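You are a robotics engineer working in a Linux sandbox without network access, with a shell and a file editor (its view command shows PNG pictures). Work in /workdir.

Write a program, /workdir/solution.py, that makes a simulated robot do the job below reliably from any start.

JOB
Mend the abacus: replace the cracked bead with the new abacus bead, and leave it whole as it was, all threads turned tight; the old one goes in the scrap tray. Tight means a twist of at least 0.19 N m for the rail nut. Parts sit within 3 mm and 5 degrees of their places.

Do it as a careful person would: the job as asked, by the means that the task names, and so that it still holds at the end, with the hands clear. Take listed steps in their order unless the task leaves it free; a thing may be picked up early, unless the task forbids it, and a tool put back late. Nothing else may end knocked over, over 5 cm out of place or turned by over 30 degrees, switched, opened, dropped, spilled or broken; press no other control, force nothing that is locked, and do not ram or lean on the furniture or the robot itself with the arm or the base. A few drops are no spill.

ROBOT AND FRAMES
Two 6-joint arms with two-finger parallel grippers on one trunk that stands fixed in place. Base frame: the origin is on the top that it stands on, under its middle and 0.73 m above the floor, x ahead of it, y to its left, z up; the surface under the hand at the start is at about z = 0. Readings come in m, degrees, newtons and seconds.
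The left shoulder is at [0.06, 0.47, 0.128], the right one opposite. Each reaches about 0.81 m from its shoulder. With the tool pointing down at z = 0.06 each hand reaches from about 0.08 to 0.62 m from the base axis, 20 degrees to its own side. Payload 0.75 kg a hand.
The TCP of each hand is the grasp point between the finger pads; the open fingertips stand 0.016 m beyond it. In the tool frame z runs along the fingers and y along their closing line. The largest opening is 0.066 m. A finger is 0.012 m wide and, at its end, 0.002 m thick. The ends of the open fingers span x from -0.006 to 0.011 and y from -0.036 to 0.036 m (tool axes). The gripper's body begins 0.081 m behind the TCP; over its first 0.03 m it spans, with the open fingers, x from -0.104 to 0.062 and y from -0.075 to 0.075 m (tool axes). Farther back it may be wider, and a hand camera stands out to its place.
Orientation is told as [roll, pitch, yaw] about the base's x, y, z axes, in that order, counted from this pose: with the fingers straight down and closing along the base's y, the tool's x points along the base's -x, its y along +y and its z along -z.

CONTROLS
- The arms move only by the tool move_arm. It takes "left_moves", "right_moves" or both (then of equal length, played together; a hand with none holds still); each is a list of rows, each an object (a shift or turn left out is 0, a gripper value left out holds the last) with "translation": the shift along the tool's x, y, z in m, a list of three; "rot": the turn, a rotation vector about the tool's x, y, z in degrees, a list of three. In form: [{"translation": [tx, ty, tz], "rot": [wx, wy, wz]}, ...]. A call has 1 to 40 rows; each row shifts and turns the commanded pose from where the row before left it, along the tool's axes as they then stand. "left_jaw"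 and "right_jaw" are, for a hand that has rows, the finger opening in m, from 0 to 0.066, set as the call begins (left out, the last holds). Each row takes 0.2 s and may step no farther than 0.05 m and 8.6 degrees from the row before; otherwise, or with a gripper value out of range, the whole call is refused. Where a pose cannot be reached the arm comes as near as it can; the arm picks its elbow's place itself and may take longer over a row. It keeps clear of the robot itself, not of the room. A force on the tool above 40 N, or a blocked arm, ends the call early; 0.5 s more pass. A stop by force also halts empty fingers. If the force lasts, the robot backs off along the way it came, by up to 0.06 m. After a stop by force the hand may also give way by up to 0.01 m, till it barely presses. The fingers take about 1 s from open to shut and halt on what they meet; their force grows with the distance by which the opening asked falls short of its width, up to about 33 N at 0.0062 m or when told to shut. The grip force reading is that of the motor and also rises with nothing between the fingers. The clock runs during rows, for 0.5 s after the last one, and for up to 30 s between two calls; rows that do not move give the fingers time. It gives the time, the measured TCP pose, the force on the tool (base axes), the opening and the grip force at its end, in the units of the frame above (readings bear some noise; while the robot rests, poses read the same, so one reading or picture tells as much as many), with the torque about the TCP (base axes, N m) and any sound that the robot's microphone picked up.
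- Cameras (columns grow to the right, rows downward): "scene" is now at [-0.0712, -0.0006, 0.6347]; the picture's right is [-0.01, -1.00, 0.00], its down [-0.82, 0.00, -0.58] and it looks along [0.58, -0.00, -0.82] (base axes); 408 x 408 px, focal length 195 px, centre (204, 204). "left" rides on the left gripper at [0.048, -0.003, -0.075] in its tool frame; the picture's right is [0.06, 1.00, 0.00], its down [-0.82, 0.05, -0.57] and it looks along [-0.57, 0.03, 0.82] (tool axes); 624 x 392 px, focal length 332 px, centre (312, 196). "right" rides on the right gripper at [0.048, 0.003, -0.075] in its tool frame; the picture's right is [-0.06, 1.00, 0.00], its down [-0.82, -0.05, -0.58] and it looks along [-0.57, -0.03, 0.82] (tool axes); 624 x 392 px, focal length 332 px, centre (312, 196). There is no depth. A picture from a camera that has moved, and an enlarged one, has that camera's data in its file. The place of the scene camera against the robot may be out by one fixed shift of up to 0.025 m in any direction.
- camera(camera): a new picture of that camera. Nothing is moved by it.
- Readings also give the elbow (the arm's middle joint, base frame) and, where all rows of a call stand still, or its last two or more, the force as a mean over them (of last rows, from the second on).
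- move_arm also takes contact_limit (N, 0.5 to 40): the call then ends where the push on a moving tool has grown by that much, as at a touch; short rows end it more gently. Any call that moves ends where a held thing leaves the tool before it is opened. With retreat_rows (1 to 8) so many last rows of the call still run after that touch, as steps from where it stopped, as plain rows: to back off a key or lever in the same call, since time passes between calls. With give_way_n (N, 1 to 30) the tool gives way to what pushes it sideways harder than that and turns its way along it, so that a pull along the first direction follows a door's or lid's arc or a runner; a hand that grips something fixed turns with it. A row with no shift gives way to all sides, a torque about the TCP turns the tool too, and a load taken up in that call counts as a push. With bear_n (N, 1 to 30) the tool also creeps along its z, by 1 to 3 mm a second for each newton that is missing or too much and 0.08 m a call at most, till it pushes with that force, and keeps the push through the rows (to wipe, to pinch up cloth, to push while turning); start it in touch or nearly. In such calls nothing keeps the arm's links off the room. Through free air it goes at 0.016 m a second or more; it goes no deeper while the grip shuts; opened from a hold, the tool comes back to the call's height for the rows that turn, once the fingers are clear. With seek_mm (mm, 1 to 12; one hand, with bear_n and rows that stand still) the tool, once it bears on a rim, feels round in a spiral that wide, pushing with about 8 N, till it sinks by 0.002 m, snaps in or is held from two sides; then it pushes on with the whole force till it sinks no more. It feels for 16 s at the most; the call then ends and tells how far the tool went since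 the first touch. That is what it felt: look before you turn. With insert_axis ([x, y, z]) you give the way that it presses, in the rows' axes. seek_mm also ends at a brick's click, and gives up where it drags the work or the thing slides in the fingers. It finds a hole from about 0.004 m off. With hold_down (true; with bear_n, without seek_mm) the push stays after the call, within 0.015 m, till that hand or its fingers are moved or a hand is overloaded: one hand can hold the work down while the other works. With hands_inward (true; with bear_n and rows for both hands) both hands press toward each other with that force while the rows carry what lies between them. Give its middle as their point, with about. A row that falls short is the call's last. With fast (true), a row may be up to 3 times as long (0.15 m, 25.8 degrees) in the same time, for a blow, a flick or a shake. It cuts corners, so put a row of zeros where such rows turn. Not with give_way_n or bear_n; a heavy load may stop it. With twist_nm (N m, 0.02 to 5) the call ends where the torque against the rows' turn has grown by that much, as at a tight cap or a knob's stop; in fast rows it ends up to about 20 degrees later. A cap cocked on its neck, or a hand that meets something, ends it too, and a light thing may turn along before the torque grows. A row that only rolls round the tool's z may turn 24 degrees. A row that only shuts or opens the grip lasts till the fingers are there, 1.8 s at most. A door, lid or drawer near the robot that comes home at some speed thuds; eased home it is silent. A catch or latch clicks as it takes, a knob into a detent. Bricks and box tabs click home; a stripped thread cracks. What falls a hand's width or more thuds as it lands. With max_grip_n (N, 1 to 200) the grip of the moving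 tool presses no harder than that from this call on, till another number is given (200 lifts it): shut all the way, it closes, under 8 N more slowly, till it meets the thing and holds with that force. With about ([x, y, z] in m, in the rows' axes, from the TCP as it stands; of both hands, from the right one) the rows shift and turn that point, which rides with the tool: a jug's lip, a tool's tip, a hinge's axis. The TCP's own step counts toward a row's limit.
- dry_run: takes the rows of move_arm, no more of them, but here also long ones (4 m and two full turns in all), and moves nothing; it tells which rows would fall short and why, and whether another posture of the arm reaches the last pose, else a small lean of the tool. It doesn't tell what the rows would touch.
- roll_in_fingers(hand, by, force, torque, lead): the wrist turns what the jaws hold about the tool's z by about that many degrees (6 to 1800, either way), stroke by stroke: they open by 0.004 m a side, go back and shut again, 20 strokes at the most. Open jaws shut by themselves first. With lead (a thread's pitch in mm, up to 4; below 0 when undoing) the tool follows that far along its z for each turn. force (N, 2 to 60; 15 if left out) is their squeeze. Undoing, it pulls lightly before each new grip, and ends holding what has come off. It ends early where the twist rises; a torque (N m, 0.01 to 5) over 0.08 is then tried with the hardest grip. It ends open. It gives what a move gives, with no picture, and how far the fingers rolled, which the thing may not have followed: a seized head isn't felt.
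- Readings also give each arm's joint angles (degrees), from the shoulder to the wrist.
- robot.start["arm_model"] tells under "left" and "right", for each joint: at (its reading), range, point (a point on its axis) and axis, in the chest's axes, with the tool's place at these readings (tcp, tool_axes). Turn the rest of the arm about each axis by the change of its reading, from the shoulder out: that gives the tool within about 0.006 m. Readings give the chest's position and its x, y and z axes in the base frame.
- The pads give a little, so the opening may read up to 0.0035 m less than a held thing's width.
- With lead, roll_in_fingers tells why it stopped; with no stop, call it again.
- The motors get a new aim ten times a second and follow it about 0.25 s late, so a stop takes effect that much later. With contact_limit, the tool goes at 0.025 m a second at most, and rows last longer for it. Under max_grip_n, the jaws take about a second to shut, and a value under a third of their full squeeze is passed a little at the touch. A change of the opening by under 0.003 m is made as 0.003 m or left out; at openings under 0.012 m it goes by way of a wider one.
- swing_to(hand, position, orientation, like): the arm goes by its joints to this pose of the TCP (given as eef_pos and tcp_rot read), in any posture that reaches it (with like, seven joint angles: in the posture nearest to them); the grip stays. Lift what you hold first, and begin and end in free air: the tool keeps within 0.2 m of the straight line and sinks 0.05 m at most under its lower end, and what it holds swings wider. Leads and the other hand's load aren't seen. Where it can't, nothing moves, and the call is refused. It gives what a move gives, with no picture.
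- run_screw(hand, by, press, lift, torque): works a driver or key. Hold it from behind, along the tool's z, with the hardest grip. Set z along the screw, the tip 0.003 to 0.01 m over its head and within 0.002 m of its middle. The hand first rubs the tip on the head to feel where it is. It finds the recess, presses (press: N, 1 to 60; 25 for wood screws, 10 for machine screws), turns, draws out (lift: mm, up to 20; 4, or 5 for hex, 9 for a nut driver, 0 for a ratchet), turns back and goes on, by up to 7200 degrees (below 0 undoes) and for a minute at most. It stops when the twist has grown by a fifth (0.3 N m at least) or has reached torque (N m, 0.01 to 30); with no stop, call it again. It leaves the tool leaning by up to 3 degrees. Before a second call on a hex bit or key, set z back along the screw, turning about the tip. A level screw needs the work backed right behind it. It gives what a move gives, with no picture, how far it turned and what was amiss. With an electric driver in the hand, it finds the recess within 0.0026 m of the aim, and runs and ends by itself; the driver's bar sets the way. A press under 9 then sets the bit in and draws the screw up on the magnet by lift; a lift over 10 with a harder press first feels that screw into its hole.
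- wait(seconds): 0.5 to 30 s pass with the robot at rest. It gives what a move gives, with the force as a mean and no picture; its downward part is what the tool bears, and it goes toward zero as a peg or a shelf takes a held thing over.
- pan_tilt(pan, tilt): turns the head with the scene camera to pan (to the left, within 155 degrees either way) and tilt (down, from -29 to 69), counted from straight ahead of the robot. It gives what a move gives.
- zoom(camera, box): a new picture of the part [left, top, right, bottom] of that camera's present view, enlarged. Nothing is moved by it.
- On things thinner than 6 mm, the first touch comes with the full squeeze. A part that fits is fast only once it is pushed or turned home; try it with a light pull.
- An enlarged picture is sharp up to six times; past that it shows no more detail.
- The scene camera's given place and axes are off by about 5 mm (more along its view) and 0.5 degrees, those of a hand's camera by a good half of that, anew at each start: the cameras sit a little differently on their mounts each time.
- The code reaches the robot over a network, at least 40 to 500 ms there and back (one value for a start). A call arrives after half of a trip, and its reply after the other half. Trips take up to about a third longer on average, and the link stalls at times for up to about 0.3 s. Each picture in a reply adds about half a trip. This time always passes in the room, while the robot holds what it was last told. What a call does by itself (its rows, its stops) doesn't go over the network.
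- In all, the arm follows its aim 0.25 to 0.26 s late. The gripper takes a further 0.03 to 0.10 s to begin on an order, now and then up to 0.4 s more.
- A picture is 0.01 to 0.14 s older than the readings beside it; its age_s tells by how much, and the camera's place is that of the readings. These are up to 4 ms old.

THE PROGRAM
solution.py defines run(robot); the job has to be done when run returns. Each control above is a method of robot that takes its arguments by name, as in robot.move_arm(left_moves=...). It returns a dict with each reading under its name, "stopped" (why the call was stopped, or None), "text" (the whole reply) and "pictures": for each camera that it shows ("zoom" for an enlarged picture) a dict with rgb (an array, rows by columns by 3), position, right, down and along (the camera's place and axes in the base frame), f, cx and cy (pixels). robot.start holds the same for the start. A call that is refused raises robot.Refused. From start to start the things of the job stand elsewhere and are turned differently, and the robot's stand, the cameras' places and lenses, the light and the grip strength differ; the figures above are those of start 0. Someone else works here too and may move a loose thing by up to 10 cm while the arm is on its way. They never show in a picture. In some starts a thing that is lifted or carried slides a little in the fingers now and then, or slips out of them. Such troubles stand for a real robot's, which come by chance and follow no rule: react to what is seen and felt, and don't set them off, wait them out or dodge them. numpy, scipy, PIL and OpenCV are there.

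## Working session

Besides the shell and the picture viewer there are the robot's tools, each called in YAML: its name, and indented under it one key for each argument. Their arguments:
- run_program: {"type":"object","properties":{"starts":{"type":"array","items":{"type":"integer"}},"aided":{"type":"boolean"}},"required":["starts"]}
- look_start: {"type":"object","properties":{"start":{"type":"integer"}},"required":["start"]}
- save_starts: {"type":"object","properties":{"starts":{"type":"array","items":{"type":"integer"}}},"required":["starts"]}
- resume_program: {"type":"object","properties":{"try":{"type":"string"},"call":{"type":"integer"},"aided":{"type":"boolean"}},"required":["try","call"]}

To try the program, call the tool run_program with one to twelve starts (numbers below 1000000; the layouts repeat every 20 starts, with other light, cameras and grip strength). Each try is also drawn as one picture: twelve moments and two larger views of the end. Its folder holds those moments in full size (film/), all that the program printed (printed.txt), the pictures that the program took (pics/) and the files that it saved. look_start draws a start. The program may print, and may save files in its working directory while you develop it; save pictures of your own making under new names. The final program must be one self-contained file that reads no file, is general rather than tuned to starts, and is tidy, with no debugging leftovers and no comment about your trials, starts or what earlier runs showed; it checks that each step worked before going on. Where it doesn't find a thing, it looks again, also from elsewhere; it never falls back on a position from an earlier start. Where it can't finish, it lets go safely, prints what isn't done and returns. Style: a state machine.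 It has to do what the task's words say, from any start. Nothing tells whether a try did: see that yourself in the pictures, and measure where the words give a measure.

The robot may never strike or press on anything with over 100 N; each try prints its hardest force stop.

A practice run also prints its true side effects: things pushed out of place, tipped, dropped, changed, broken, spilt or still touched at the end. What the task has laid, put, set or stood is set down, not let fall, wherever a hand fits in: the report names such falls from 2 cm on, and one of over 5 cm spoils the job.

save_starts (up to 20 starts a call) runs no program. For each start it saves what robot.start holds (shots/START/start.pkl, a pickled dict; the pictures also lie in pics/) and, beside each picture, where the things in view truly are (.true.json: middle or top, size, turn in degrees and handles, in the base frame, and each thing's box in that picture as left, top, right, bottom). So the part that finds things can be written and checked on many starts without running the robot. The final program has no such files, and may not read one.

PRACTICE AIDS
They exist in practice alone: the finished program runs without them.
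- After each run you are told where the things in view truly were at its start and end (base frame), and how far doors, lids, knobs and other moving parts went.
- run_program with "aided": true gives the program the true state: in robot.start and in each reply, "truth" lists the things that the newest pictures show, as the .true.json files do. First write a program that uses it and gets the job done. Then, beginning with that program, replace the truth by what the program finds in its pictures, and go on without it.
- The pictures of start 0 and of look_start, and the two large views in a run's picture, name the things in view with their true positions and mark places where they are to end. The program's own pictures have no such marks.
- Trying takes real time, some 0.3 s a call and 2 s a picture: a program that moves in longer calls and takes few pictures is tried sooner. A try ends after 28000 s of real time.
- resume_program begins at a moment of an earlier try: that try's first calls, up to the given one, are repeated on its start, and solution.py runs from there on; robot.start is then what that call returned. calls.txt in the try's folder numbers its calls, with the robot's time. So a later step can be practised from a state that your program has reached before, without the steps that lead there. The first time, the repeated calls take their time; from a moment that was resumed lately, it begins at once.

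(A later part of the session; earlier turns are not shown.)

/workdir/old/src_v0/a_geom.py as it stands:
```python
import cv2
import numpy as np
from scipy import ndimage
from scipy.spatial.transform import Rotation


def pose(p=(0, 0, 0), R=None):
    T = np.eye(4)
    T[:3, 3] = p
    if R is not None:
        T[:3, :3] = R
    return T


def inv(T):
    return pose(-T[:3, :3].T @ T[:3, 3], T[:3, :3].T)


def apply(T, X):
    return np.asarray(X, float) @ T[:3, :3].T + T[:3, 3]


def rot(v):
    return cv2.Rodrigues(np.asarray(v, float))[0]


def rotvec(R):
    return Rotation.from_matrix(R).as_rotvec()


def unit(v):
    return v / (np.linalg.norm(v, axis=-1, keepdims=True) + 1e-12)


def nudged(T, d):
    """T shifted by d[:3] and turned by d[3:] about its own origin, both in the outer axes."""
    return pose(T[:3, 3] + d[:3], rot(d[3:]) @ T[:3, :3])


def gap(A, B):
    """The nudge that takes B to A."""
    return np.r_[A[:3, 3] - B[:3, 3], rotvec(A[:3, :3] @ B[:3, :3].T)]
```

```bash
cd /workdir; cat src/a_geom.py src/b_vision.py
```

```text
import cv2
import numpy as np
from scipy import ndimage
from scipy.spatial.transform import Rotation

# ---------------------------------------------------------------- poses
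UP = np.array([0, 0, 1.])


def pose(p=(0, 0, 0), R=None):
    T = np.eye(4)
    T[:3, 3] = p
    if R is not None:
        T[:3, :3] = R
    return T


def inv(T):
    return pose(-T[:3, :3].T @ T[:3, 3], T[:3, :3].T)


def apply(T, X):
    return np.asarray(X, float) @ T[:3, :3].T + T[:3, 3]


def rot(v):
    return cv2.Rodrigues(np.asarray(v, float))[0]


def rotvec(R):
    return Rotation.from_matrix(R).as_rotvec()


def unit(v):
    return v / (np.linalg.norm(v, axis=-1, keepdims=True) + 1e-12)


def nudged(T, d):
    """T shifted by d[:3] and turned by d[3:] about its own origin, both in the outer axes."""
    return pose(T[:3, 3] + d[:3], rot(d[3:]) @ T[:3, :3])


def gap(A, B):
    """The nudge that takes B to A."""
    return np.r_[A[:3, 3] - B[:3, 3], rotvec(A[:3, :3] @ B[:3, :3].T)]


def level(xy, yaw=0, z=0):
    return pose((xy[0], xy[1], z), rot(UP * yaw))


def raised(T, height):
    return pose(UP * height) @ T


def heading(T):
    return np.arctan2(-T[..., 0, 1], T[..., 1, 1])


def wrap(angle):
    return (angle + np.pi) % (2 * np.pi) - np.pi


def angle_between(A, B):
    """The angle between the z axes of two poses."""
    return np.arccos(np.clip(A[:3, 2] @ B[:3, 2], -1, 1))


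# ---------------------------------------------------------------- shapes
TABLE, DARK, WOOD, BEAD, BRASS, STEEL, CANE, GREY, HOLE, PLAIN = range(10)
TINT = np.array([[125, 148, 125], [55, 46, 42], [185, 145, 95], [140, 75, 28], [165, 118, 25],
                 [130, 125, 122], [150, 130, 80], [115, 108, 105], [20, 15, 10], [0, 0, 0]], float)
KIND = np.array([0, 1, 2, 2, 2, 3, 3, 4, 1, 3])      # green, dark, warm, anything, not green

# The abacus in its own axes: x runs along the rail, and the origin is on the table under its middle.
FRAME_X, FRAME_Y, POST_X, BOARD_Z, BEAM_Z = .1039, .01495, .088, .0077, .065
RAIL_Z, RAIL_H, BEAD_H, NUT_H = .149, .014, .017, .015
ROD_GAP, ROD_TOP, STUD_X, STUD_TOP = .034, .1582, .096, .174
RODS, TIERS = range(-2, 3), range(4)


class Shape:
    """Boxes and turned solids with upright axes, and the edges that they show."""

    def __init__(self):
        self.boxes, self.bands, self.lines, self.rings = [], [], [], []

    def box(self, a, b, material):
        lo, hi = np.minimum(a, b), np.maximum(a, b)
        self.boxes.append([*lo, *hi, material])
        for k in range(3):
            for pick in ((0, 0), (0, 1), (1, 0), (1, 1)):
                p = np.where(np.insert(pick, k, 0), hi, lo)
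                self.lines.append([p, np.where(np.arange(3) == k, hi, p)])
        return self

    def lathe(self, at, profile, material):
        x, y, z = at
        for (r0, z0), (r1, z1) in zip(profile, profile[1:]):
            self.bands.append([x, y, r0, r1, z + z0, z + z1, material])
        self.rings += [[x, y, z + h, r] for r, h in profile if r > 0]
        return self

    def spot(self, at, radius, material):
        return self.lathe(at, [(radius, 2e-5), (0, 2e-5)], material)

    def bead(self, at, material=BEAD):
        self.lathe(at, [(0, 0), (.0068, 0), (.014, .0061), (.014, .0109), (.0068, BEAD_H), (0, BEAD_H)], material)
        return self.spot(np.add(at, (0, 0, BEAD_H)), .0035, HOLE)

    def cracked(self, at):
        return self.bead(at, GREY)

    def nut(self, at):
        self.lathe(at, [(0, 0), (.009, 0), (.009, .005), (.0124, .005), (.0124, .0144), (.0119, NUT_H), (0, NUT_H)], BRASS)
        return self.spot(np.add(at, (0, 0, NUT_H)), .0033, HOLE)

    def rail(self, at):
        top, half = np.add(at, (0, 0, RAIL_H)), np.array([FRAME_X, FRAME_Y, 0])
        self.box(np.subtract(at, half), top + half, DARK)
        for rod in RODS:
            self.spot(top + (rod * ROD_GAP, 0, 0), .003, HOLE)
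        for end in (-1, 1):
            self.spot(top + (end * STUD_X, 0, 0), .0034, HOLE)
        return self

    def stand(self):
        self.box((-.1396, -.0448, 0), (.1396, .0448, BOARD_Z), WOOD)
        for end in (-1, 1):
            self.box((end * FRAME_X, -FRAME_Y, BOARD_Z), (end * .1168, FRAME_Y, .057), WOOD)
            for face in (-1, 1):
                self.box((end * .0821, face * FRAME_Y, BOARD_Z), (end * .1168, face * .0272, .057), WOOD)
                self.spot((end * .13, face * .034, BOARD_Z), .0035, PLAIN)
        return self

    def frame(self, parts):
        """The frame with its rods and studs, and the given parts at their places on it."""
        self.box((-POST_X, -FRAME_Y, BOARD_Z), (POST_X, FRAME_Y, .024), DARK)
        self.box((-POST_X, -.012, .053), (POST_X, .012, BEAM_Z), PLAIN)
        for end in (-1, 1):
            self.box((end * POST_X, -FRAME_Y, BOARD_Z), (end * FRAME_X, FRAME_Y, RAIL_Z), DARK)
            self.lathe((end * STUD_X, 0, 0), [(.003, RAIL_Z), (.003, STUD_TOP - .0015), (.00205, STUD_TOP), (0, STUD_TOP)], STEEL)
        for rod in RODS:
            self.lathe((rod * ROD_GAP, 0, 0), [(.00255, .024), (.00255, ROD_TOP - .0045), (.0013, ROD_TOP), (0, ROD_TOP)], CANE)
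            self.bead((rod * ROD_GAP, 0, .024))
        for part in parts:
            getattr(self, part.kind)(part.home)
        return self

    def cast(self, eye, rays):
        """How far along each ray from the eye the shape is met, and the material there."""
        hits, materials = [np.full((len(rays), 1), np.inf)], [[TABLE]]
        with np.errstate(divide='ignore', invalid='ignore'):
            if self.boxes:
                B = np.array(self.boxes)
                a, b = ((B[None, :, k:k + 3] - eye) / rays[:, None] for k in (0, 3))
                enter, leave = np.minimum(a, b).max(2), np.maximum(a, b).min(2)
                hits.append(np.where((enter < leave) & (enter > 0), enter, np.inf))
                materials.append(B[:, 6])
            if self.bands:
                B = np.array(self.bands)
                flat = B[:, 4] == B[:, 5]
                dx, dy, dz = rays.T[:, :, None]
                x, y, r0, r1, z0, z1, material = B[flat].T
                t = (z0 - eye[2]) / dz
                r = np.hypot(eye[0] - x + t * dx, eye[1] - y + t * dy)
                hits.append(np.where(((r - r0) * (r - r1) <= 0) & (t > 0), t, np.inf))
                materials.append(material)
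                x, y, r0, r1, z0, z1, material = B[~flat].T
                slope = (r1 - r0) / (z1 - z0)
                ex, ey, er = eye[0] - x, eye[1] - y, r0 + slope * (eye[2] - z0)
                a = dx * dx + dy * dy - (slope * dz) ** 2
                b = ex * dx + ey * dy - er * slope * dz
                t = (-b - np.sqrt(b * b - a * (ex * ex + ey * ey - er * er))) / a
                z = eye[2] + t * dz
                hits.append(np.where(((z - z0) * (z - z1) <= 0) & (t > 0), t, np.inf))
                materials.append(material)
        hits = np.hstack(hits)
        first = hits.argmin(1)
        return hits[np.arange(len(rays)), first], np.concatenate(materials).astype(int)[first]

    def outline(self, eye, step):
        """Points on edges and contours, about the angle `step` apart as seen from the eye, with their tangents."""
        lines, points, tangents = list(self.lines), [], []
        for x, y, r0, r1, z0, z1, _ in self.bands:
            away = np.hypot(eye[0] - x, eye[1] - y) + 1e-9
            c = 2 if z0 == z1 else (r0 + (r1 - r0) * (eye[2] - z0) / (z1 - z0)) / away
            if abs(c) < 1:
                for a in np.arctan2(eye[1] - y, eye[0] - x) + np.array([-1, 1]) * np.arccos(c):
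                    lines.append([np.array([x + r * np.cos(a), y + r * np.sin(a), z]) for r, z in ((r0, z0), (r1, z1))])
        for a, b in lines:
            n = min(int(np.arccos(min(1, unit(a - eye) @ unit(b - eye))) / step / 1.5), 120)
            points.append(a + (b - a) * ((np.arange(n) + .5) / max(n, 1))[:, None])
            tangents.append(np.tile(unit(b - a), (n, 1)))
        for x, y, z, r in self.rings:
            n = int(np.clip(6.3 * r / np.linalg.norm(eye - (x, y, z)) / step, 8, 120))
            a = np.arange(n) * 2 * np.pi / n
            points.append(np.c_[x + r * np.cos(a), y + r * np.sin(a), np.full(n, z)])
            tangents.append(np.c_[-np.sin(a), np.cos(a), 0 * a])
        return np.vstack(points), np.vstack(tangents)


# ---------------------------------------------------------------- pictures
FINGER_EDGES = np.array([[[7.50, 0, 18.74], [15.11, 16.42, -19.06]],
                         [[7.13, 0, 14.36], [-1.70, -.18, 13.94]],
                         [[-1.58, -.05, 13.19], [-22.75, 5.88, -44.33]]]) / 1000


def step(x, width):
    return 1 / (1 + np.exp(np.clip(-x / width, -30, 30)))


class Picture:
    """One picture with its lens; points are given in the camera's axes."""

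    def __init__(self, shot, table=None):
        self.rgb = shot['rgb'].astype(np.float32)
        self.f, self.centre = shot['f'], np.array([shot['cx'], shot['cy']]) - .5
        U, _, V = np.linalg.svd(np.array([shot['right'], shot['down'], shot['along']]).T)
        self.told = pose(shot['position'], U @ V)
        self.size = np.array(self.rgb.shape[1::-1])
        self.blind = np.zeros(self.rgb.shape[:2], np.uint8)
        self.table = self.table_colour() if table is None else table
        logs = np.log((cv2.GaussianBlur(self.rgb, (0, 0), 1) + 6) / (self.table + 6)).astype(np.float32)
        self.light, self.red, self.blue = logs[..., 1], logs[..., 0] - logs[..., 1], logs[..., 2] - logs[..., 1]
        self.green = step(.11 - self.red, .02) * step(self.light + 1, .1)
        self.scarlet = step(self.red - .65, .05) * step(self.blue + .15, .04) * step(self.light + self.red + .7, .1)
        warm = step(self.red - self.blue - .52, .06) * step(self.light + self.red + 1, .1) * step(-self.blue - .1, .04)
        other = (1 - self.green) * (1 - warm)
        dark = other * (1 - self.scarlet) * step(-.3 - self.light, .1)
        self.kinds = np.dstack([self.green + .6 * (other - dark), dark, warm, 0 * warm + .5, other * (1 - self.scarlet)])

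    def table_colour(self):
        c = self.rgb[::4, ::4].reshape(-1, 3) + 1
        c = c[c[:, 1] > 60]
        red = np.log(c[:, 0] / c[:, 1])
        return np.median(c[red < np.percentile(red, 5) + .06], 0)

    def pixels(self, X):
        return self.f * X[..., :2] / np.maximum(X[..., 2:], 1e-3) + self.centre

    def rays(self, u):
        u = np.asarray(u, float)
        return unit(np.concatenate([(u - self.centre) / self.f, np.ones_like(u[..., :1])], -1))

    def shows(self, u, margin=3):
        inside = ((u > margin) & (u < self.size - 1 - margin)).all(-1)
        k = np.clip(u, 0, self.size - 1).astype(int)
        return inside & (self.blind[k[..., 1], k[..., 0]] == 0)

    def colours(self, u):
        u = np.asarray(u, np.float32)
        return cv2.remap(self.rgb, u[..., 0], u[..., 1], cv2.INTER_LINEAR, borderMode=cv2.BORDER_REPLICATE)

    def hide_fingers(self, mount, width):
        (a0, a1), (b0, b1), (c0, c1) = FINGER_EDGES
        for side in (-1, 1):
            corners = np.array([a1, b0, b1, c1, c1 + (0, 0, -.015), (0, .09, -.06), (.03, .09, -.045), (.024, .02, -.036)])
            u = self.pixels(apply(inv(mount), (corners + (0, width / 2, 0)) * (1, side, 1)))
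            cv2.fillPoly(self.blind, [np.round(u).astype(np.int32)], 1)
        self.blind = cv2.dilate(self.blind, np.ones((3, 3), np.uint8), iterations=int(self.f / 332 * 2 + 3))

    def edges(self, u, normals, contrast, reach):
        """Offsets along the normals to the edges that have the given colour steps (any step where that is zero)."""
        offsets = np.arange(-reach - 3, reach + 3.1, .5)
        grid = u[:, None] + normals[:, None] * offsets[:, None]
        along = normals[:, None, ::-1] * (1, -1)
        profile = sum(self.colours(grid + k * along) for k in (-1, 0, 1)) / 3
        slope = ndimage.gaussian_filter1d(profile, 1.8, axis=1, order=1) * 2
        signed = np.abs(contrast).sum(1) > 0
        strength = np.where(signed[:, None], (slope * unit(contrast)[:, None]).sum(2), np.linalg.norm(slope, axis=2))
        before, middle, after = strength[:, 5:-7], strength[:, 6:-6], strength[:, 7:-5]
        peaks = np.where((middle >= before) & (middle > after), np.minimum(middle, 25 + .1 * middle), 0)
        at = np.arange(len(u)), (peaks * np.exp(-.7 * (offsets[6:-6] / reach) ** 2)).argmax(1)
        fine = .25 * (before[at] - after[at]) / (before[at] - 2 * middle[at] + after[at] - 1e-6)
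        return offsets[6:-6][at[1]] + np.clip(fine, -.25, .25), peaks[at]


# ---------------------------------------------------------------- fitting shapes to pictures
def trace(bodies, eye, rays):
    """The nearest of the (shape, pose) bodies along each ray: distance, material and body."""
    hits = [shape.cast(apply(inv(T), eye), rays @ T[:3, :3]) for shape, T in bodies]
    depth, material = np.array([h[0] for h in hits]), np.array([h[1] for h in hits])
    first = depth.argmin(0)
    at = first, np.arange(len(rays))
    return depth[at], material[at], first


def pixel_rates(pic, X, pivot, axes):
    """How the pixels of points X move as their body is nudged about the pivot along the given axes."""
    J = np.zeros((len(X), 2, 3))
    J[:, 0, 0] = J[:, 1, 1] = 1
    J[:, :, 2] = -X[:, :2] / X[:, 2:]
    J *= pic.f / X[:, 2, None, None]
    return np.concatenate([J @ axes, np.cross((X - pivot)[:, None], J) @ axes], 2)


class Fit:
    """The pose of a shape in a camera's axes, drawn from its picture and from a guess of known spread.

    The spread is told for shifts along and turns about the shape's own axes, the turns going about `pivot`."""

    def __init__(self, pic, shape, guess, spread, others=(), pivot=(0, 0, 0)):
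        self.pic, self.shape, self.others = pic, shape, list(others)
        self.spread, self.pivot, self.axes = np.asarray(spread, float), apply(guess, pivot), guess[:3, :3]
        self.guess, self.T, self.offset = guess, guess, np.zeros(6)
        self.share, self.count, self.information = 0, 0, np.diag(self.spread ** -2)

    def set(self, offset):
        self.offset = offset
        R = rot(self.axes @ offset[3:])
        self.T = pose(self.pivot - R @ self.pivot + self.axes @ offset[:3], R) @ self.guess

    def rates(self, X):
        return pixel_rates(self.pic, X, self.pivot + self.axes @ self.offset[:3], self.axes)

    def seen(self, u):
        return trace([(self.shape, self.T)] + self.others, np.zeros(3), self.pic.rays(u))

    def visible_edges(self, spacing):
        """Visible edge points in the shape's axes, their normals in the picture and the colour steps across them."""
        pic = self.pic
        points, tangents = self.shape.outline(inv(self.T)[:3, 3], spacing / pic.f)
        X = apply(self.T, points)
        u = pic.pixels(X)
        normals = unit(pic.pixels(apply(self.T, points + 1e-5 * tangents)) - u)[:, ::-1] * (1, -1)
        keep = np.flatnonzero(pic.shows(u) & (X[:, 2] > .02))
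        depth, _, _ = self.seen(u[keep])
        keep = keep[depth > np.linalg.norm(X[keep], axis=1) - 2e-4]
        points, u, normals = points[keep], u[keep], normals[keep]
        (_, a, _), (_, b, _) = self.seen(u - 1.5 * normals), self.seen(u + 1.5 * normals)
        keep = (a != PLAIN) & (b != PLAIN) & (a != b)
        return points[keep], normals[keep], (TINT[b] - TINT[a])[keep]

    def search(self, scales=(10, 5, 2.5)):
        """Coarse stage: lay the shape's green, dark and warm regions over those of the picture."""
        pic, chance = self.pic, np.random.default_rng(0)
        cloud = np.diag(self.spread ** 2)
        for scale in scales:
            points, normals, _ = self.visible_edges(6)
            if len(points) < 12:
                break
            pick = chance.integers(len(points), size=500)
            u = pic.pixels(apply(self.T, points[pick])) + normals[pick] * scale * chance.choice([-1.5, -.8, .8, 1.5], (500, 1))
            depth, material, body = self.seen(u)
            depth = np.where(np.isfinite(depth), depth, np.linalg.norm(apply(self.T, points[pick]), axis=1))
            keep = (body == 0) & pic.shows(u)
            if keep.sum() < 20:
                break
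            u, kind = u[keep], KIND[material[keep]]
            J = self.rates(pic.rays(u) * depth[keep, None]).astype(np.float32)
            maps = cv2.GaussianBlur(np.where(pic.blind[..., None], .5, pic.kinds).astype(np.float32), (0, 0), scale * .4)
            maps[[0, -1]] = maps[:, [0, -1]] = .5
            best = np.zeros(6)
            for _ in range(3):
                tries = chance.multivariate_normal(best, cloud, 1500)
                tries[0] = best
                v = np.clip(u[..., None] + J @ tries.T.astype(np.float32) + .5, 0, pic.size[:, None] - 1).astype(int)
                score = maps[v[:, 1], v[:, 0], kind[:, None]].mean(0) - .003 * (((self.offset + tries) / self.spread) ** 2).sum(1)
                elite = tries[np.argsort(-score)[:50]]
                best, cloud = elite[:8].mean(0), 1.5 * np.cov(elite.T)
            self.set(self.offset + best)
            cloud = 2 * cloud + np.diag((.03 * self.spread) ** 2)
        return self

    def refine(self, reaches=(5, 3, 2)):
        """Fine stage: pull the shape's edges onto those of the picture."""
        pic = self.pic
        for reach in reaches:
            points, normals, contrast = self.visible_edges(4)
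            if len(points) < 12:
                self.share = self.count = 0
                break
            u = pic.pixels(apply(self.T, points))
            offsets, strength = pic.edges(u, normals, contrast, reach)
            found, trust = u + normals * offsets[:, None], np.clip((strength - 2) / 8, 0, 1)
            for _ in range(6):
                X = apply(self.T, points)
                miss = ((found - pic.pixels(X)) * normals).sum(1)
                J = (self.rates(X) * normals[..., None]).sum(1)
                weight = trust / (1 + (miss / (.25 * reach)) ** 2)
                self.information = (J.T * weight) @ J + np.diag(self.spread ** -2)
                self.set(self.offset + np.linalg.solve(self.information, (J.T * weight) @ miss - self.offset / self.spread ** 2))
            good = (np.abs(miss) < 1.2) & (trust > .1)
            self.share, self.count = good.mean(), good.sum()
        return self

    def likeness(self):
        """How well the picture has the shape's colours just inside its edges."""
        points, normals, _ = self.visible_edges(4)
        u = self.pic.pixels(apply(self.T, np.r_[points, points])) + 5 * np.r_[normals, -normals]
        _, material, body = self.seen(u)
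        keep = (body == 0) & (material != TABLE) & (material != HOLE) & self.pic.shows(u)
        x, y = u[keep].round().astype(int).T
        return self.pic.kinds[y, x, KIND[np.where(material == DARK, GREY, material)[keep]]].mean() if keep.any() else 0


def fit_mount(nominal, views):
    """The camera's true pose on the hand, from the fingers' edges in (picture, opening) views, and the share of edges found."""
    spread = np.array([.002] * 3 + [.005] * 3)
    a, b = FINGER_EDGES[:, 0, None], FINGER_EDGES[:, 1, None]
    points = (a + (b - a) * np.linspace(.1, .9, 14)[:, None]).reshape(-1, 3)
    tangents = np.repeat(b - a, 14, 1).reshape(-1, 3)
    offset = np.zeros(6)
    for reach in (22, 12, 6, 3, 3):
        rows = []
        T = inv(nudged(nominal, offset))
        for pic, width in views:
            for side in (-1, 1):
                place = lambda P: apply(T, (P + (0, width / 2, 0)) * (1, side, 1))
                X = place(points)
                u = pic.pixels(X)
                normals = unit(pic.pixels(place(points + 1e-3 * tangents)) - u)[:, ::-1] * (1, -1)
                normals *= np.sign(((u - pic.pixels(place(np.array([0, .006, -.005])))) * normals).sum(1))[:, None]
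                miss, strength = pic.edges(u, normals, np.ones((len(u), 3)), reach)
                J = -(pixel_rates(pic, X, np.zeros(3), T[:3, :3]) * normals[..., None]).sum(1)
                rows.append(np.c_[J, miss, strength > 12][pic.shows(u)])
        rows = np.vstack(rows)
        J, miss, trust = rows[:, :6], rows[:, 6], rows[:, 7]
        change = np.zeros(6)
        for k in range(12):
            weight = 4 * trust / (1 + ((miss - J @ change) / max(.5, reach * .7 ** k)) ** 2)
            change = np.linalg.solve((J.T * weight) @ J + np.diag(spread ** -2), (J.T * weight) @ miss - offset / spread ** 2)
        offset += change
    return nudged(nominal, offset), np.mean(trust * (np.abs(miss) < 1))
```

```bash
cd /workdir; cat src/c_arm.py src/d_room.py
```

```text
# ---------------------------------------------------------------- arms
HANDS = ('left', 'right')
JOINTS = [0, 1, 3, 4, 5, 6]
DOWN = np.diag([-1., 1, -1])
FRICTION = np.radians([.25, .58, .52, .19, .17, .35])      # how far a joint trails its aim, either way
SLIP = np.radians([.13, .2, .18, .07, .08, .12])           # how unevenly a joint makes a small step
STRETCH = .592                                             # the farthest that the wrist is sent from the shoulder
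SWING = np.radians(75)                                     # the farthest that an arm is swung toward the trunk
TWIST = np.radians(155)                                    # the farthest that the wrist is rolled either way
WIDE = .066


class Stopped(Exception):
    """A move ended early, or the hand no longer holds its load."""


def grasp_pose(p, yaw, pitch=0):
    """Fingers down at p; the camera looks toward `yaw`, and `pitch` swings the fingertips that way."""
    return pose(p, rot(UP * yaw) @ rot((0, -pitch, 0)) @ DOWN)


class Chain:
    """The joints of one arm."""

    def __init__(self, model, chest):
        self.axes = unit(np.array(model['axis'])[JOINTS])
        self.points = np.array(model['point'])[JOINTS] + chest
        self.zero = np.radians(model['at'])[JOINTS]
        U, _, V = np.linalg.svd(np.array(model['tool_axes']).T)
        self.tool = pose(model['tcp'] + chest, U @ V)
        self.shoulder = self.points[1]
        self.wrist = apply(inv(self.tool), self.points[4])
        self.upper, self.fore = np.linalg.norm(self.points[[1, 4]] - self.points[2], axis=1)

    def forward(self, q):
        """The tool's pose, its rates by joint, and the joints' places."""
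        T, axes, points = np.eye(4), [], []
        for axis, point, angle in zip(self.axes, self.points, q - self.zero):
            axes.append(T[:3, :3] @ axis)
            points.append(apply(T, point))
            R = rot(axis * angle)
            T = T @ pose(point - R @ point, R)
        T = T @ self.tool
        return T, np.c_[np.cross(axes, T[:3, 3] - points), axes].T, np.array(points)

    def levers(self, q):
        """How far out from the shoulder and from the elbow the wrist's weight hangs."""
        points = self.forward(q)[2]
        out = np.hypot(*(points[[4, 2]] - self.shoulder)[:, :2].T)
        return np.array([0, out[0], out[0] - out[1], 0, 0, 0])

    def solve(self, T, q, forward=None):
        for _ in range(40):
            now, J = (forward or self.forward)(q)[:2]
            miss = gap(T, now)
            if np.abs(miss).max() < 2e-6:
                break
            change = np.linalg.solve(J.T @ J + 1e-6 * np.eye(6), J.T @ miss)
            q = q + change / max(1, np.abs(change).max() / .3)
        return q

    def azimuth(self, p):
        return np.arctan2(p[..., 1] - self.shoulder[1], p[..., 0] - self.shoulder[0])

    def wrist_at(self, T):
        return T[..., :3, :3] @ self.wrist + T[..., :3, 3]

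    def elbow_at(self, T):
        out = self.wrist_at(T) - self.shoulder
        length = np.linalg.norm(out, axis=-1, keepdims=True)
        along = (length ** 2 + self.upper ** 2 - self.fore ** 2) / (2 * length)
        over = unit(np.cross(np.cross(out, UP), out))
        return self.shoulder + out * along / length + over * np.sqrt(np.maximum(self.upper ** 2 - along ** 2, 0))

    def roll_at(self, T):
        return wrap(heading(T) - self.azimuth(self.wrist_at(T)))


class Belief:
    """A Kalman filter for where the abacus stands and for how each hand truly lies against its readings.

    Per arm it holds six joint offsets, the give of shoulder and elbow under weight, and a rest that fades as the arm moves."""
    REST = np.array([.0012] * 3 + [.004] * 3)

    def __init__(self):
        arm = np.r_[np.radians([2, 1.5, 1.5, 3.5, 2, 3.5]), .03, .03, self.REST]
        self.x = np.zeros(31)
        self.P = np.diag(np.r_[.015, .015, .03, arm, arm] ** 2)

    @property
    def abacus(self):
        return level(self.x[:2], self.x[2])

    def jolt(self):
        """The frame has been touched, so it may have shifted in its stand."""
        self.P[:3, :3] += np.diag([.0006, .0006, .004]) ** 2

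    @staticmethod
    def share_of(arm):
        return 3 + 14 * HANDS.index(arm.hand) + np.arange(14)

    def true(self, arm, q):
        """The true pose of the tool at the read joints q, its rates by joint and its rates by state."""
        x, levers = self.x[self.share_of(arm)], arm.chain.levers(q)
        T, J, _ = arm.chain.forward(q + x[:6] + levers * np.r_[0, x[6:8], 0, 0, 0])
        H = np.zeros((6, len(self.x)))
        H[:, self.share_of(arm)] = np.c_[J, (J * levers)[:, 1:3], np.eye(6)]
        return nudged(T, x[8:]), J, H

    def against_abacus(self, arm):
        """The rates by state of the tool's pose against the abacus, in the axes of the abacus."""
        T, _, H = self.true(arm, arm.q)
        H[:2, :2] = -np.eye(2)
        H[:, 2] = -np.r_[np.cross(UP, T[:3, 3] - self.abacus[:3, 3]), UP]
        return np.kron(np.eye(2), self.abacus[:3, :3].T) @ H

    def doubt(self, H):
        return np.sqrt(np.diag(H @ self.P @ H.T))

    def fade(self, arm, travel):
        keep, rest = np.exp(-travel / 1.2), self.share_of(arm)[8:]
        self.x[rest] *= keep
        self.P[rest] *= keep
        self.P[:, rest] *= keep
        self.P[rest, rest] += (1 - keep ** 2) * self.REST ** 2

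    def learn(self, H, miss, noise):
        gain = self.P @ H.T @ np.linalg.inv(H @ self.P @ H.T + noise)
        self.x += gain @ miss
        self.P -= gain @ H @ self.P
        self.P = (self.P + self.P.T) / 2


class Arm:
    """Moves one hand to true poses, making up for the sag and the friction of its joints."""

    def __init__(self, robot, hand, belief):
        self.robot, self.hand, self.belief = robot, hand, belief
        self.side = 1 if hand == 'left' else -1
        self.chain = Chain(robot.start['arm_model'][hand], np.array(robot.start['chest position']))
        self.q, self.bias = self.chain.zero, np.zeros(6)
        self.load, self.hold = None, np.eye(4)      # the part in the fingers, and its pose in the tool's axes
        self.read(robot.start)
        self.lose_aim()
        self.mount = self.told_mount = inv(self.chain.forward(self.q)[0]) @ Picture(robot.start['pictures'][hand]).told
        belief.learn(self.true(self.q)[2][:3], np.zeros(3), np.eye(3) * .006 ** 2)

    # readings
    def locate(self, T, near):
        q = self.chain.solve(T, near)
        self.belief.fade(self, np.linalg.norm((q - self.q) * (1, 1, 1, 1, 1, .3)))
        self.q = q

    def read(self, reply):
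        R = Rotation.from_euler('xyz', reply[self.hand + '_tcp_rot'], degrees=True).as_matrix() @ DOWN
        self.locate(pose(reply[self.hand + '_eef_pos'], R), np.radians(reply[self.hand + '_joint angles'])[JOINTS])
        self.width = reply[self.hand + '_width']
        return reply

    def picture(self):
        pic = Picture(self.robot.camera(camera=self.hand)['pictures'][self.hand])
        self.locate(pic.told @ inv(self.told_mount), self.q)
        pic.hide_fingers(self.mount, self.width)
        return pic

    def true(self, q):
        return self.belief.true(self, q)

    @property
    def T(self):
        return self.true(self.q)[0]

    @property
    def eye(self):
        return self.T @ self.mount

    @property
    def tip(self):
        """The point of the tool whose place counts: the underside of the load, or the spot between the pads."""
        return self.hold[:3, 3] if self.load else UP * .009

    def grips(self, part):
        return -.007 < self.width - part.width < .003

    def miss(self, T):
        """How far the tip and the tool's turn are from what T asks, and the rates of that by joint."""
        now, J, _ = self.true(self.q)
        J = np.r_[J[:3] + np.cross(J[3:].T, now[:3, :3] @ self.tip).T, J[3:]]
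        return np.r_[apply(T, self.tip) - apply(now, self.tip), gap(T, now)[3:]], J

    # reach
    def overreach(self, T):
        """The level shift that would bring the wrist within the arm's length and within its swing."""
        wrist = self.chain.wrist_at(T)
        out = wrist - self.chain.shoulder
        flat = out * (1, 1, 0)
        length, radius = (np.linalg.norm(v, axis=-1, keepdims=True) for v in (out, flat))
        swing = -self.side * self.chain.azimuth(wrist)[..., None] - self.belief.x[self.belief.share_of(self)[0]]
        return self.side * np.cross(UP, flat) * np.maximum(swing - SWING, 0) - flat / radius * np.maximum(length - STRETCH, 0)

    def within_reach(self, T):
        """T, leant about the tip as far as the arm's reach asks."""
        for _ in range(30):
            shift, tip = self.overreach(T), apply(T, self.tip)
            if np.linalg.norm(shift) < 5e-5 or T[2, 2] > -.6:
                break
            lever = self.chain.wrist_at(T) - tip
            R = rot(np.cross(lever, shift) / max(lever @ lever, 2 * np.linalg.norm(shift)))
            T = pose(tip - R @ tip, R) @ T
        return T

    # the aim of the joints, which they trail by their sag and their slack
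    def sag(self, q):
        return self.bias + np.radians([0, .6, -.5, 0, 0, 0]) + np.radians([0, -3.6, 0, 0, 0, 0]) * self.chain.levers(q)

    def rebias(self, way):
        """After a move in free air; `way` is the direction in which each joint last moved, or 0."""
        lag = self.aim - self.q - self.sag(self.q)
        self.slack = np.where(way == 0, np.clip(lag, -FRICTION, FRICTION), way * FRICTION)
        self.bias = np.clip(self.bias + lag - self.slack, -.02, .02)

    def lose_aim(self):
        self.aim, self.slack = self.q, np.clip(-self.sag(self.q), -FRICTION, FRICTION)

    def set_aim(self):
        """Tell the robot the aim outright; only in free air."""
        self.bias = np.zeros(6)
        aim = self.q + self.sag(self.q)
        T = self.chain.forward(aim)[0]
        angles = Rotation.from_matrix(T[:3, :3] @ DOWN).as_euler('xyz', degrees=True)
        try:
            self.read(self.robot.swing_to(hand=self.hand, position=T[:3, 3].tolist(), orientation=angles.tolist(),
                                          like=np.insert(np.degrees(aim), 2, 0).tolist()))
        except self.robot.Refused:
            return
        self.aim = aim
        self.rebias(np.zeros(6))

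    def rows(self, aims):
        poses, rows = [self.chain.forward(q)[0] for q in [self.aim] + aims], []
        for a, b in zip(poses, poses[1:]):
            d = gap(inv(a) @ b, np.eye(4))
            n = int(max(np.linalg.norm(d[:3]) / .045, np.linalg.norm(d[3:]) / .145)) + 1
            rows += [{'translation': (rot(-d[3:] * k / n) @ d[:3] / n).tolist(), 'rot': np.degrees(d[3:] / n).tolist()} for k in range(n)]
        return rows

    def play(self, rows, aim, jaw=None, **options):
        if jaw is not None:
            options[self.hand + '_jaw'] = float(jaw)
        self.aim = aim
        for k in range(0, len(rows), 40):
            reason = self.read(self.robot.move_arm(**{self.hand + '_moves': rows[k:k + 40]}, **options))['stopped']
            if reason:
                self.lose_aim()
                raise Stopped(reason)
        if self.load and self.width < self.load.width / 3:
            raise Stopped('the fingers are empty')

    # moves
    def grip(self, jaw, force=200):
        self.play([{}], self.aim, jaw, max_grip_n=force)

    def roll(self, angle, jaw=None, pause=0):
        """Set the jaws, pause for some rows, then turn the wrist alone; a positive angle is clockwise as seen from above."""
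        n = int(abs(angle) / np.radians(23.9)) + 1
        T, J, _ = self.chain.forward(self.aim)
        change = np.eye(6)[5] * angle * np.sign(J[3:, 5] @ T[:3, 2])
        self.slack[5] = np.sign(change[5]) * FRICTION[5]
        self.play([{}] * pause + [{'rot': [0, 0, float(np.degrees(angle) / n)]}] * n, self.aim + change, jaw)

    def follow(self, poses, jaw=None, free=True):
        """Pass through true poses that lie close together; `free` tells that nothing holds the hand back."""
        start, q, slack, aims = self.q, self.q, self.slack, []
        for T in poses:
            before, q = q, self.chain.solve(self.within_reach(T), q, self.true)
            slack = np.clip(slack + 6 * (q - before), -FRICTION, FRICTION)
            aims.append(q + self.sag(q) + slack)
        self.slack = slack
        self.play(self.rows(aims), aims[-1], jaw)
        if free:
            self.rebias(np.sign(slack) * (np.abs(slack) == FRICTION) * (np.abs(self.q - start) > .001))

    def line(self, T, pace=.01, jaw=None, free=True):
        """Go straight to T, at most `pace` in a row."""
        now = self.T
        d = gap(T, now)
        n = int(max(np.linalg.norm(d[:3]) / pace, np.linalg.norm(d[3:]) / .1)) + 1
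        self.follow([nudged(now, d * (k + 1) / n) for k in range(n)], jaw, free)

    def route(self, end, height):
        """Poses that lead up from here, across at the given height, and down to `end`."""
        ends = []
        for T in (self.T, end):
            yaw = self.chain.azimuth(self.chain.wrist_at(T)) + self.chain.roll_at(T)
            ends.append(np.r_[T[:3, 3], yaw, rotvec(rot(-UP * yaw) @ T[:3, :3] @ DOWN)])
        tops = [np.r_[e[:2], max(e[2], height), e[3:]] for e in ends]
        way = []
        for a, b in zip([ends[0]] + tops, tops + [ends[1]]):
            n = int(max(np.linalg.norm((b - a)[:3]) / .03, np.linalg.norm((b - a)[3:]) / .13) + .99)
            way += [a + (b - a) * (k + 1) / n for k in range(n)] + [b] * min(n, 2)
        return [self.within_reach(pose(w[:3], rot(UP * w[3]) @ rot(w[4:]) @ DOWN)) for w in way[:-1] or ends[1:]]

    def settle(self, T, across=.001, height=.0015, tilt=.02, turn=.02, tries=6):
        """In free air, step those joints that bring the tool within the given bounds of T most surely."""
        T, bounds = self.within_reach(T), np.array([across, across, height, tilt, tilt, turn])
        for k in range(tries + 1):
            miss, J = self.miss(T)
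            miss, J = miss / bounds, J / bounds[:, None]
            if max(np.hypot(*miss[:2]), abs(miss[2]), np.hypot(*miss[3:5]), abs(miss[5])) <= 1:
                return True
            if k == tries:
                return False
            options = []
            for pick in range(1, 64):
                use = (pick >> np.arange(6)) & 1
                change = np.linalg.solve((J * use).T @ (J * use) + 300 * np.eye(6), (J * use).T @ miss)
                risk = use * SLIP * np.where(change * self.slack > 0, .6, 1)
                options.append((((miss - J @ change) ** 2).sum() + ((J * risk) ** 2).sum(), change * use))
            change = min(options, key=lambda option: option[0])[1]
            way, before = np.sign(change), self.q
            aim = self.aim + change + way * np.maximum(.8 * (FRICTION - way * self.slack), .1 * FRICTION)
            self.play(self.rows([aim]), aim)
            self.rebias(way * ((self.q - before) * way > np.minimum(.3 * np.abs(change), .001)))


# ---------------------------------------------------------------- the table from above
CELL = .002
XY = np.array([-.06, -.56]) + CELL * np.stack(np.meshgrid(np.arange(380), np.arange(560), indexing='ij'), -1)
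BULK = [(.141, .046, .008), (.118, .028, .057), (.109, .016, .178)]      # half sizes and heights of the abacus
TRAY, TRAY_FLOOR, TRAY_H = np.array([.052, .042]), .004, .026
TALL = .28                                                               # the height given to any big thing on the table


def cells(X):
    k = np.clip(np.round((X[..., :2] - XY[0, 0]) / CELL).astype(int), 0, np.array(XY.shape[:2]) - 1)
    return k[..., 0], k[..., 1]


def patch(T, half):
    return (np.abs((XY - T[:2, 3]) @ T[:2, :2]) <= half[:2]).all(-1)


def distances(mask):
    return cv2.distanceTransform((~mask).astype(np.uint8), cv2.DIST_L2, 5) * CELL


class TopView:
    """What a picture shows of a level plane, cell by cell; the (shape, pose) bodies hide what lies behind them."""

    def __init__(self, pic, eye, bodies, height=0):
        X = apply(inv(eye), np.dstack([XY, np.full(XY.shape[:2], height)]))
        u = pic.pixels(X).astype(np.float32)
        self.height, self.seen = height, pic.shows(u) & (X[..., 2] > .02)
        if bodies:
            self.seen[self.seen] = np.isinf(trace([(shape, inv(eye) @ T) for shape, T in bodies], np.zeros(3), unit(X[self.seen]))[0])
        self.green, self.scarlet, self.light, self.red, self.blue = (
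            cv2.remap(m, u[..., 0], u[..., 1], cv2.INTER_LINEAR) for m in (pic.green, pic.scarlet, pic.light, pic.red, pic.blue))

    def match(self, thing, half, rim, yaws, least):
        """(score, pose) wherever a disc or a rectangle of `thing` cells lies amid a rim of others, the best first."""
        signs = ((2 * thing - 1) * self.seen).astype(np.float32)
        n = int((np.linalg.norm(half) + rim[1]) / CELL) + 1
        grid = CELL * np.stack(np.meshgrid(np.arange(-n, n + 1), np.arange(-n, n + 1), indexing='ij'), -1)
        scores = []
        for yaw in yaws:
            out = np.linalg.norm(grid, axis=2) - half if np.isscalar(half) else (np.abs(grid @ rot(UP * yaw)[:2, :2]) - half).max(2)
            inside, around = out <= 0, (out > rim[0]) & (out <= rim[1])
            scores.append(cv2.filter2D(signs, -1, (inside / inside.sum() - around / around.sum()) / 2, borderType=cv2.BORDER_CONSTANT))
        best, found = np.max(scores, 0), []
        while best.max() > least:
            at = np.unravel_index(best.argmax(), best.shape)
            near = np.linalg.norm(XY - XY[at], axis=2) < np.max(half) + .008
            weights = np.clip(best - best[at] + .05, 0, None) * near
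            middle = np.tensordot(weights, XY, 2) / weights.sum()
            found.append((best[at], level(middle, yaws[np.argmax([score[at] for score in scores])])))
            best[near] = 0
        return found

    def discs(self):
        """The kinds and poses of the beads and nuts in view."""
        found = []
        for _, T in self.match((1 - self.green) * (1 - self.scarlet), .011, (.009, .016), [0], .68):
            on = self.seen & (np.linalg.norm(XY - T[:2, 3], axis=2) < .01)
            light, red, blue = (np.median(m[on]) for m in (self.light, self.red, self.blue))
            if -blue > max(1.27 * red, .2):
                found.append(('nut', T))
            elif red > .43 and blue < -.25:
                found.append(('bead', T))
            elif red < .35 and blue > -.13 and light > -.8:
                found.append(('cracked', T))
        return found

    def rails(self):
        dark = (1 - self.green) * (1 - self.scarlet) * (self.blue > -.2)
        return [('rail', T) for _, T in self.match(dark, (FRAME_X, FRAME_Y - .002), (.012, .022), np.radians(np.arange(0, 180, 4)), .68)]

    def trays(self):
        return [T for _, T in self.match(self.scarlet, TRAY - .002, (.006, .02), np.radians(np.arange(0, 180, 6)), .6)]


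def hand_points(opening):
    """Points on the gripper's body, its camera and its fingers, in the tool's axes, each with a radius."""
    points = [(x, y, -.081, 0) for x in np.linspace(-.104, .062, 8) for y in np.linspace(-.075, .075, 7)]
    points += [(x, y, -.063, 0) for x in (.04, .066) for y in (-.02, .02)]
    points += [(0, 0, -.14, .05), (0, 0, -.2, .04)]
    for share in (0, .25, .5, .75):
        y, z = opening / 2 + .003 + .035 * share, .016 - .09 * share
        points += [(x, side * y, z, 0) for x in (-.003 - .03 * share, .009 + .02 * share) for side in (-1, 1)]
    return np.array(points)


class Room:
    """What stands on the table, as layers of known height, and how much room that leaves an arm."""

    def __init__(self, belief):
        self.belief = belief
        self.bare, self.taken = np.zeros((2, *XY.shape[:2]), bool)

    def note(self, view):
        self.bare |= ndimage.binary_opening(view.seen & (view.green > .5), iterations=3)
        self.taken |= view.seen & (view.green <= .5) & (view.scarlet < .5)

    def layers(self, low):
        """Height and distance map of the big things, the trunk, the abacus, and the given mask of low things."""
        labels, _ = ndimage.label(ndimage.binary_opening(self.taken & ~self.bare, iterations=3))
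        big = (np.bincount(labels.ravel())[labels] * CELL ** 2 > .012) & (labels > 0)
        masks = [(TALL, big), (1, np.linalg.norm(XY, axis=2) < .045), (TRAY_H, low)]
        masks += [(bulk[2], patch(self.belief.abacus, np.array(bulk))) for bulk in BULK]
        return [(height, distances(mask)) for height, mask in masks if mask.any()]

    @staticmethod
    def clearance(arm, tools, layers, opening):
        """For each tool pose, how near the hand, its load and the forearm come to anything."""
        tools, points = np.array(tools), hand_points(opening)
        if arm.load:
            points = np.r_[points, np.c_[apply(arm.hold, arm.load.spine + UP * .014), np.full(len(arm.load.spine), .015)]]
        X = np.einsum('mij,nj->mni', tools[:, :3, :3], points[:, :3]) + tools[:, None, :3, 3]
        wrist, elbow = arm.chain.wrist_at(tools)[:, None], arm.chain.elbow_at(tools)[:, None]
        X = np.concatenate([X, wrist + (elbow - wrist) * np.array([[.15], [.3], [.45], [.6]])], 1)
        at, radii = cells(X), np.r_[points[:, 3], [.03] * 4]
        return np.min([(np.hypot(away[at], np.maximum(X[..., 2] - height, 0)) - radii).min(1) for height, away in layers], 0)
```

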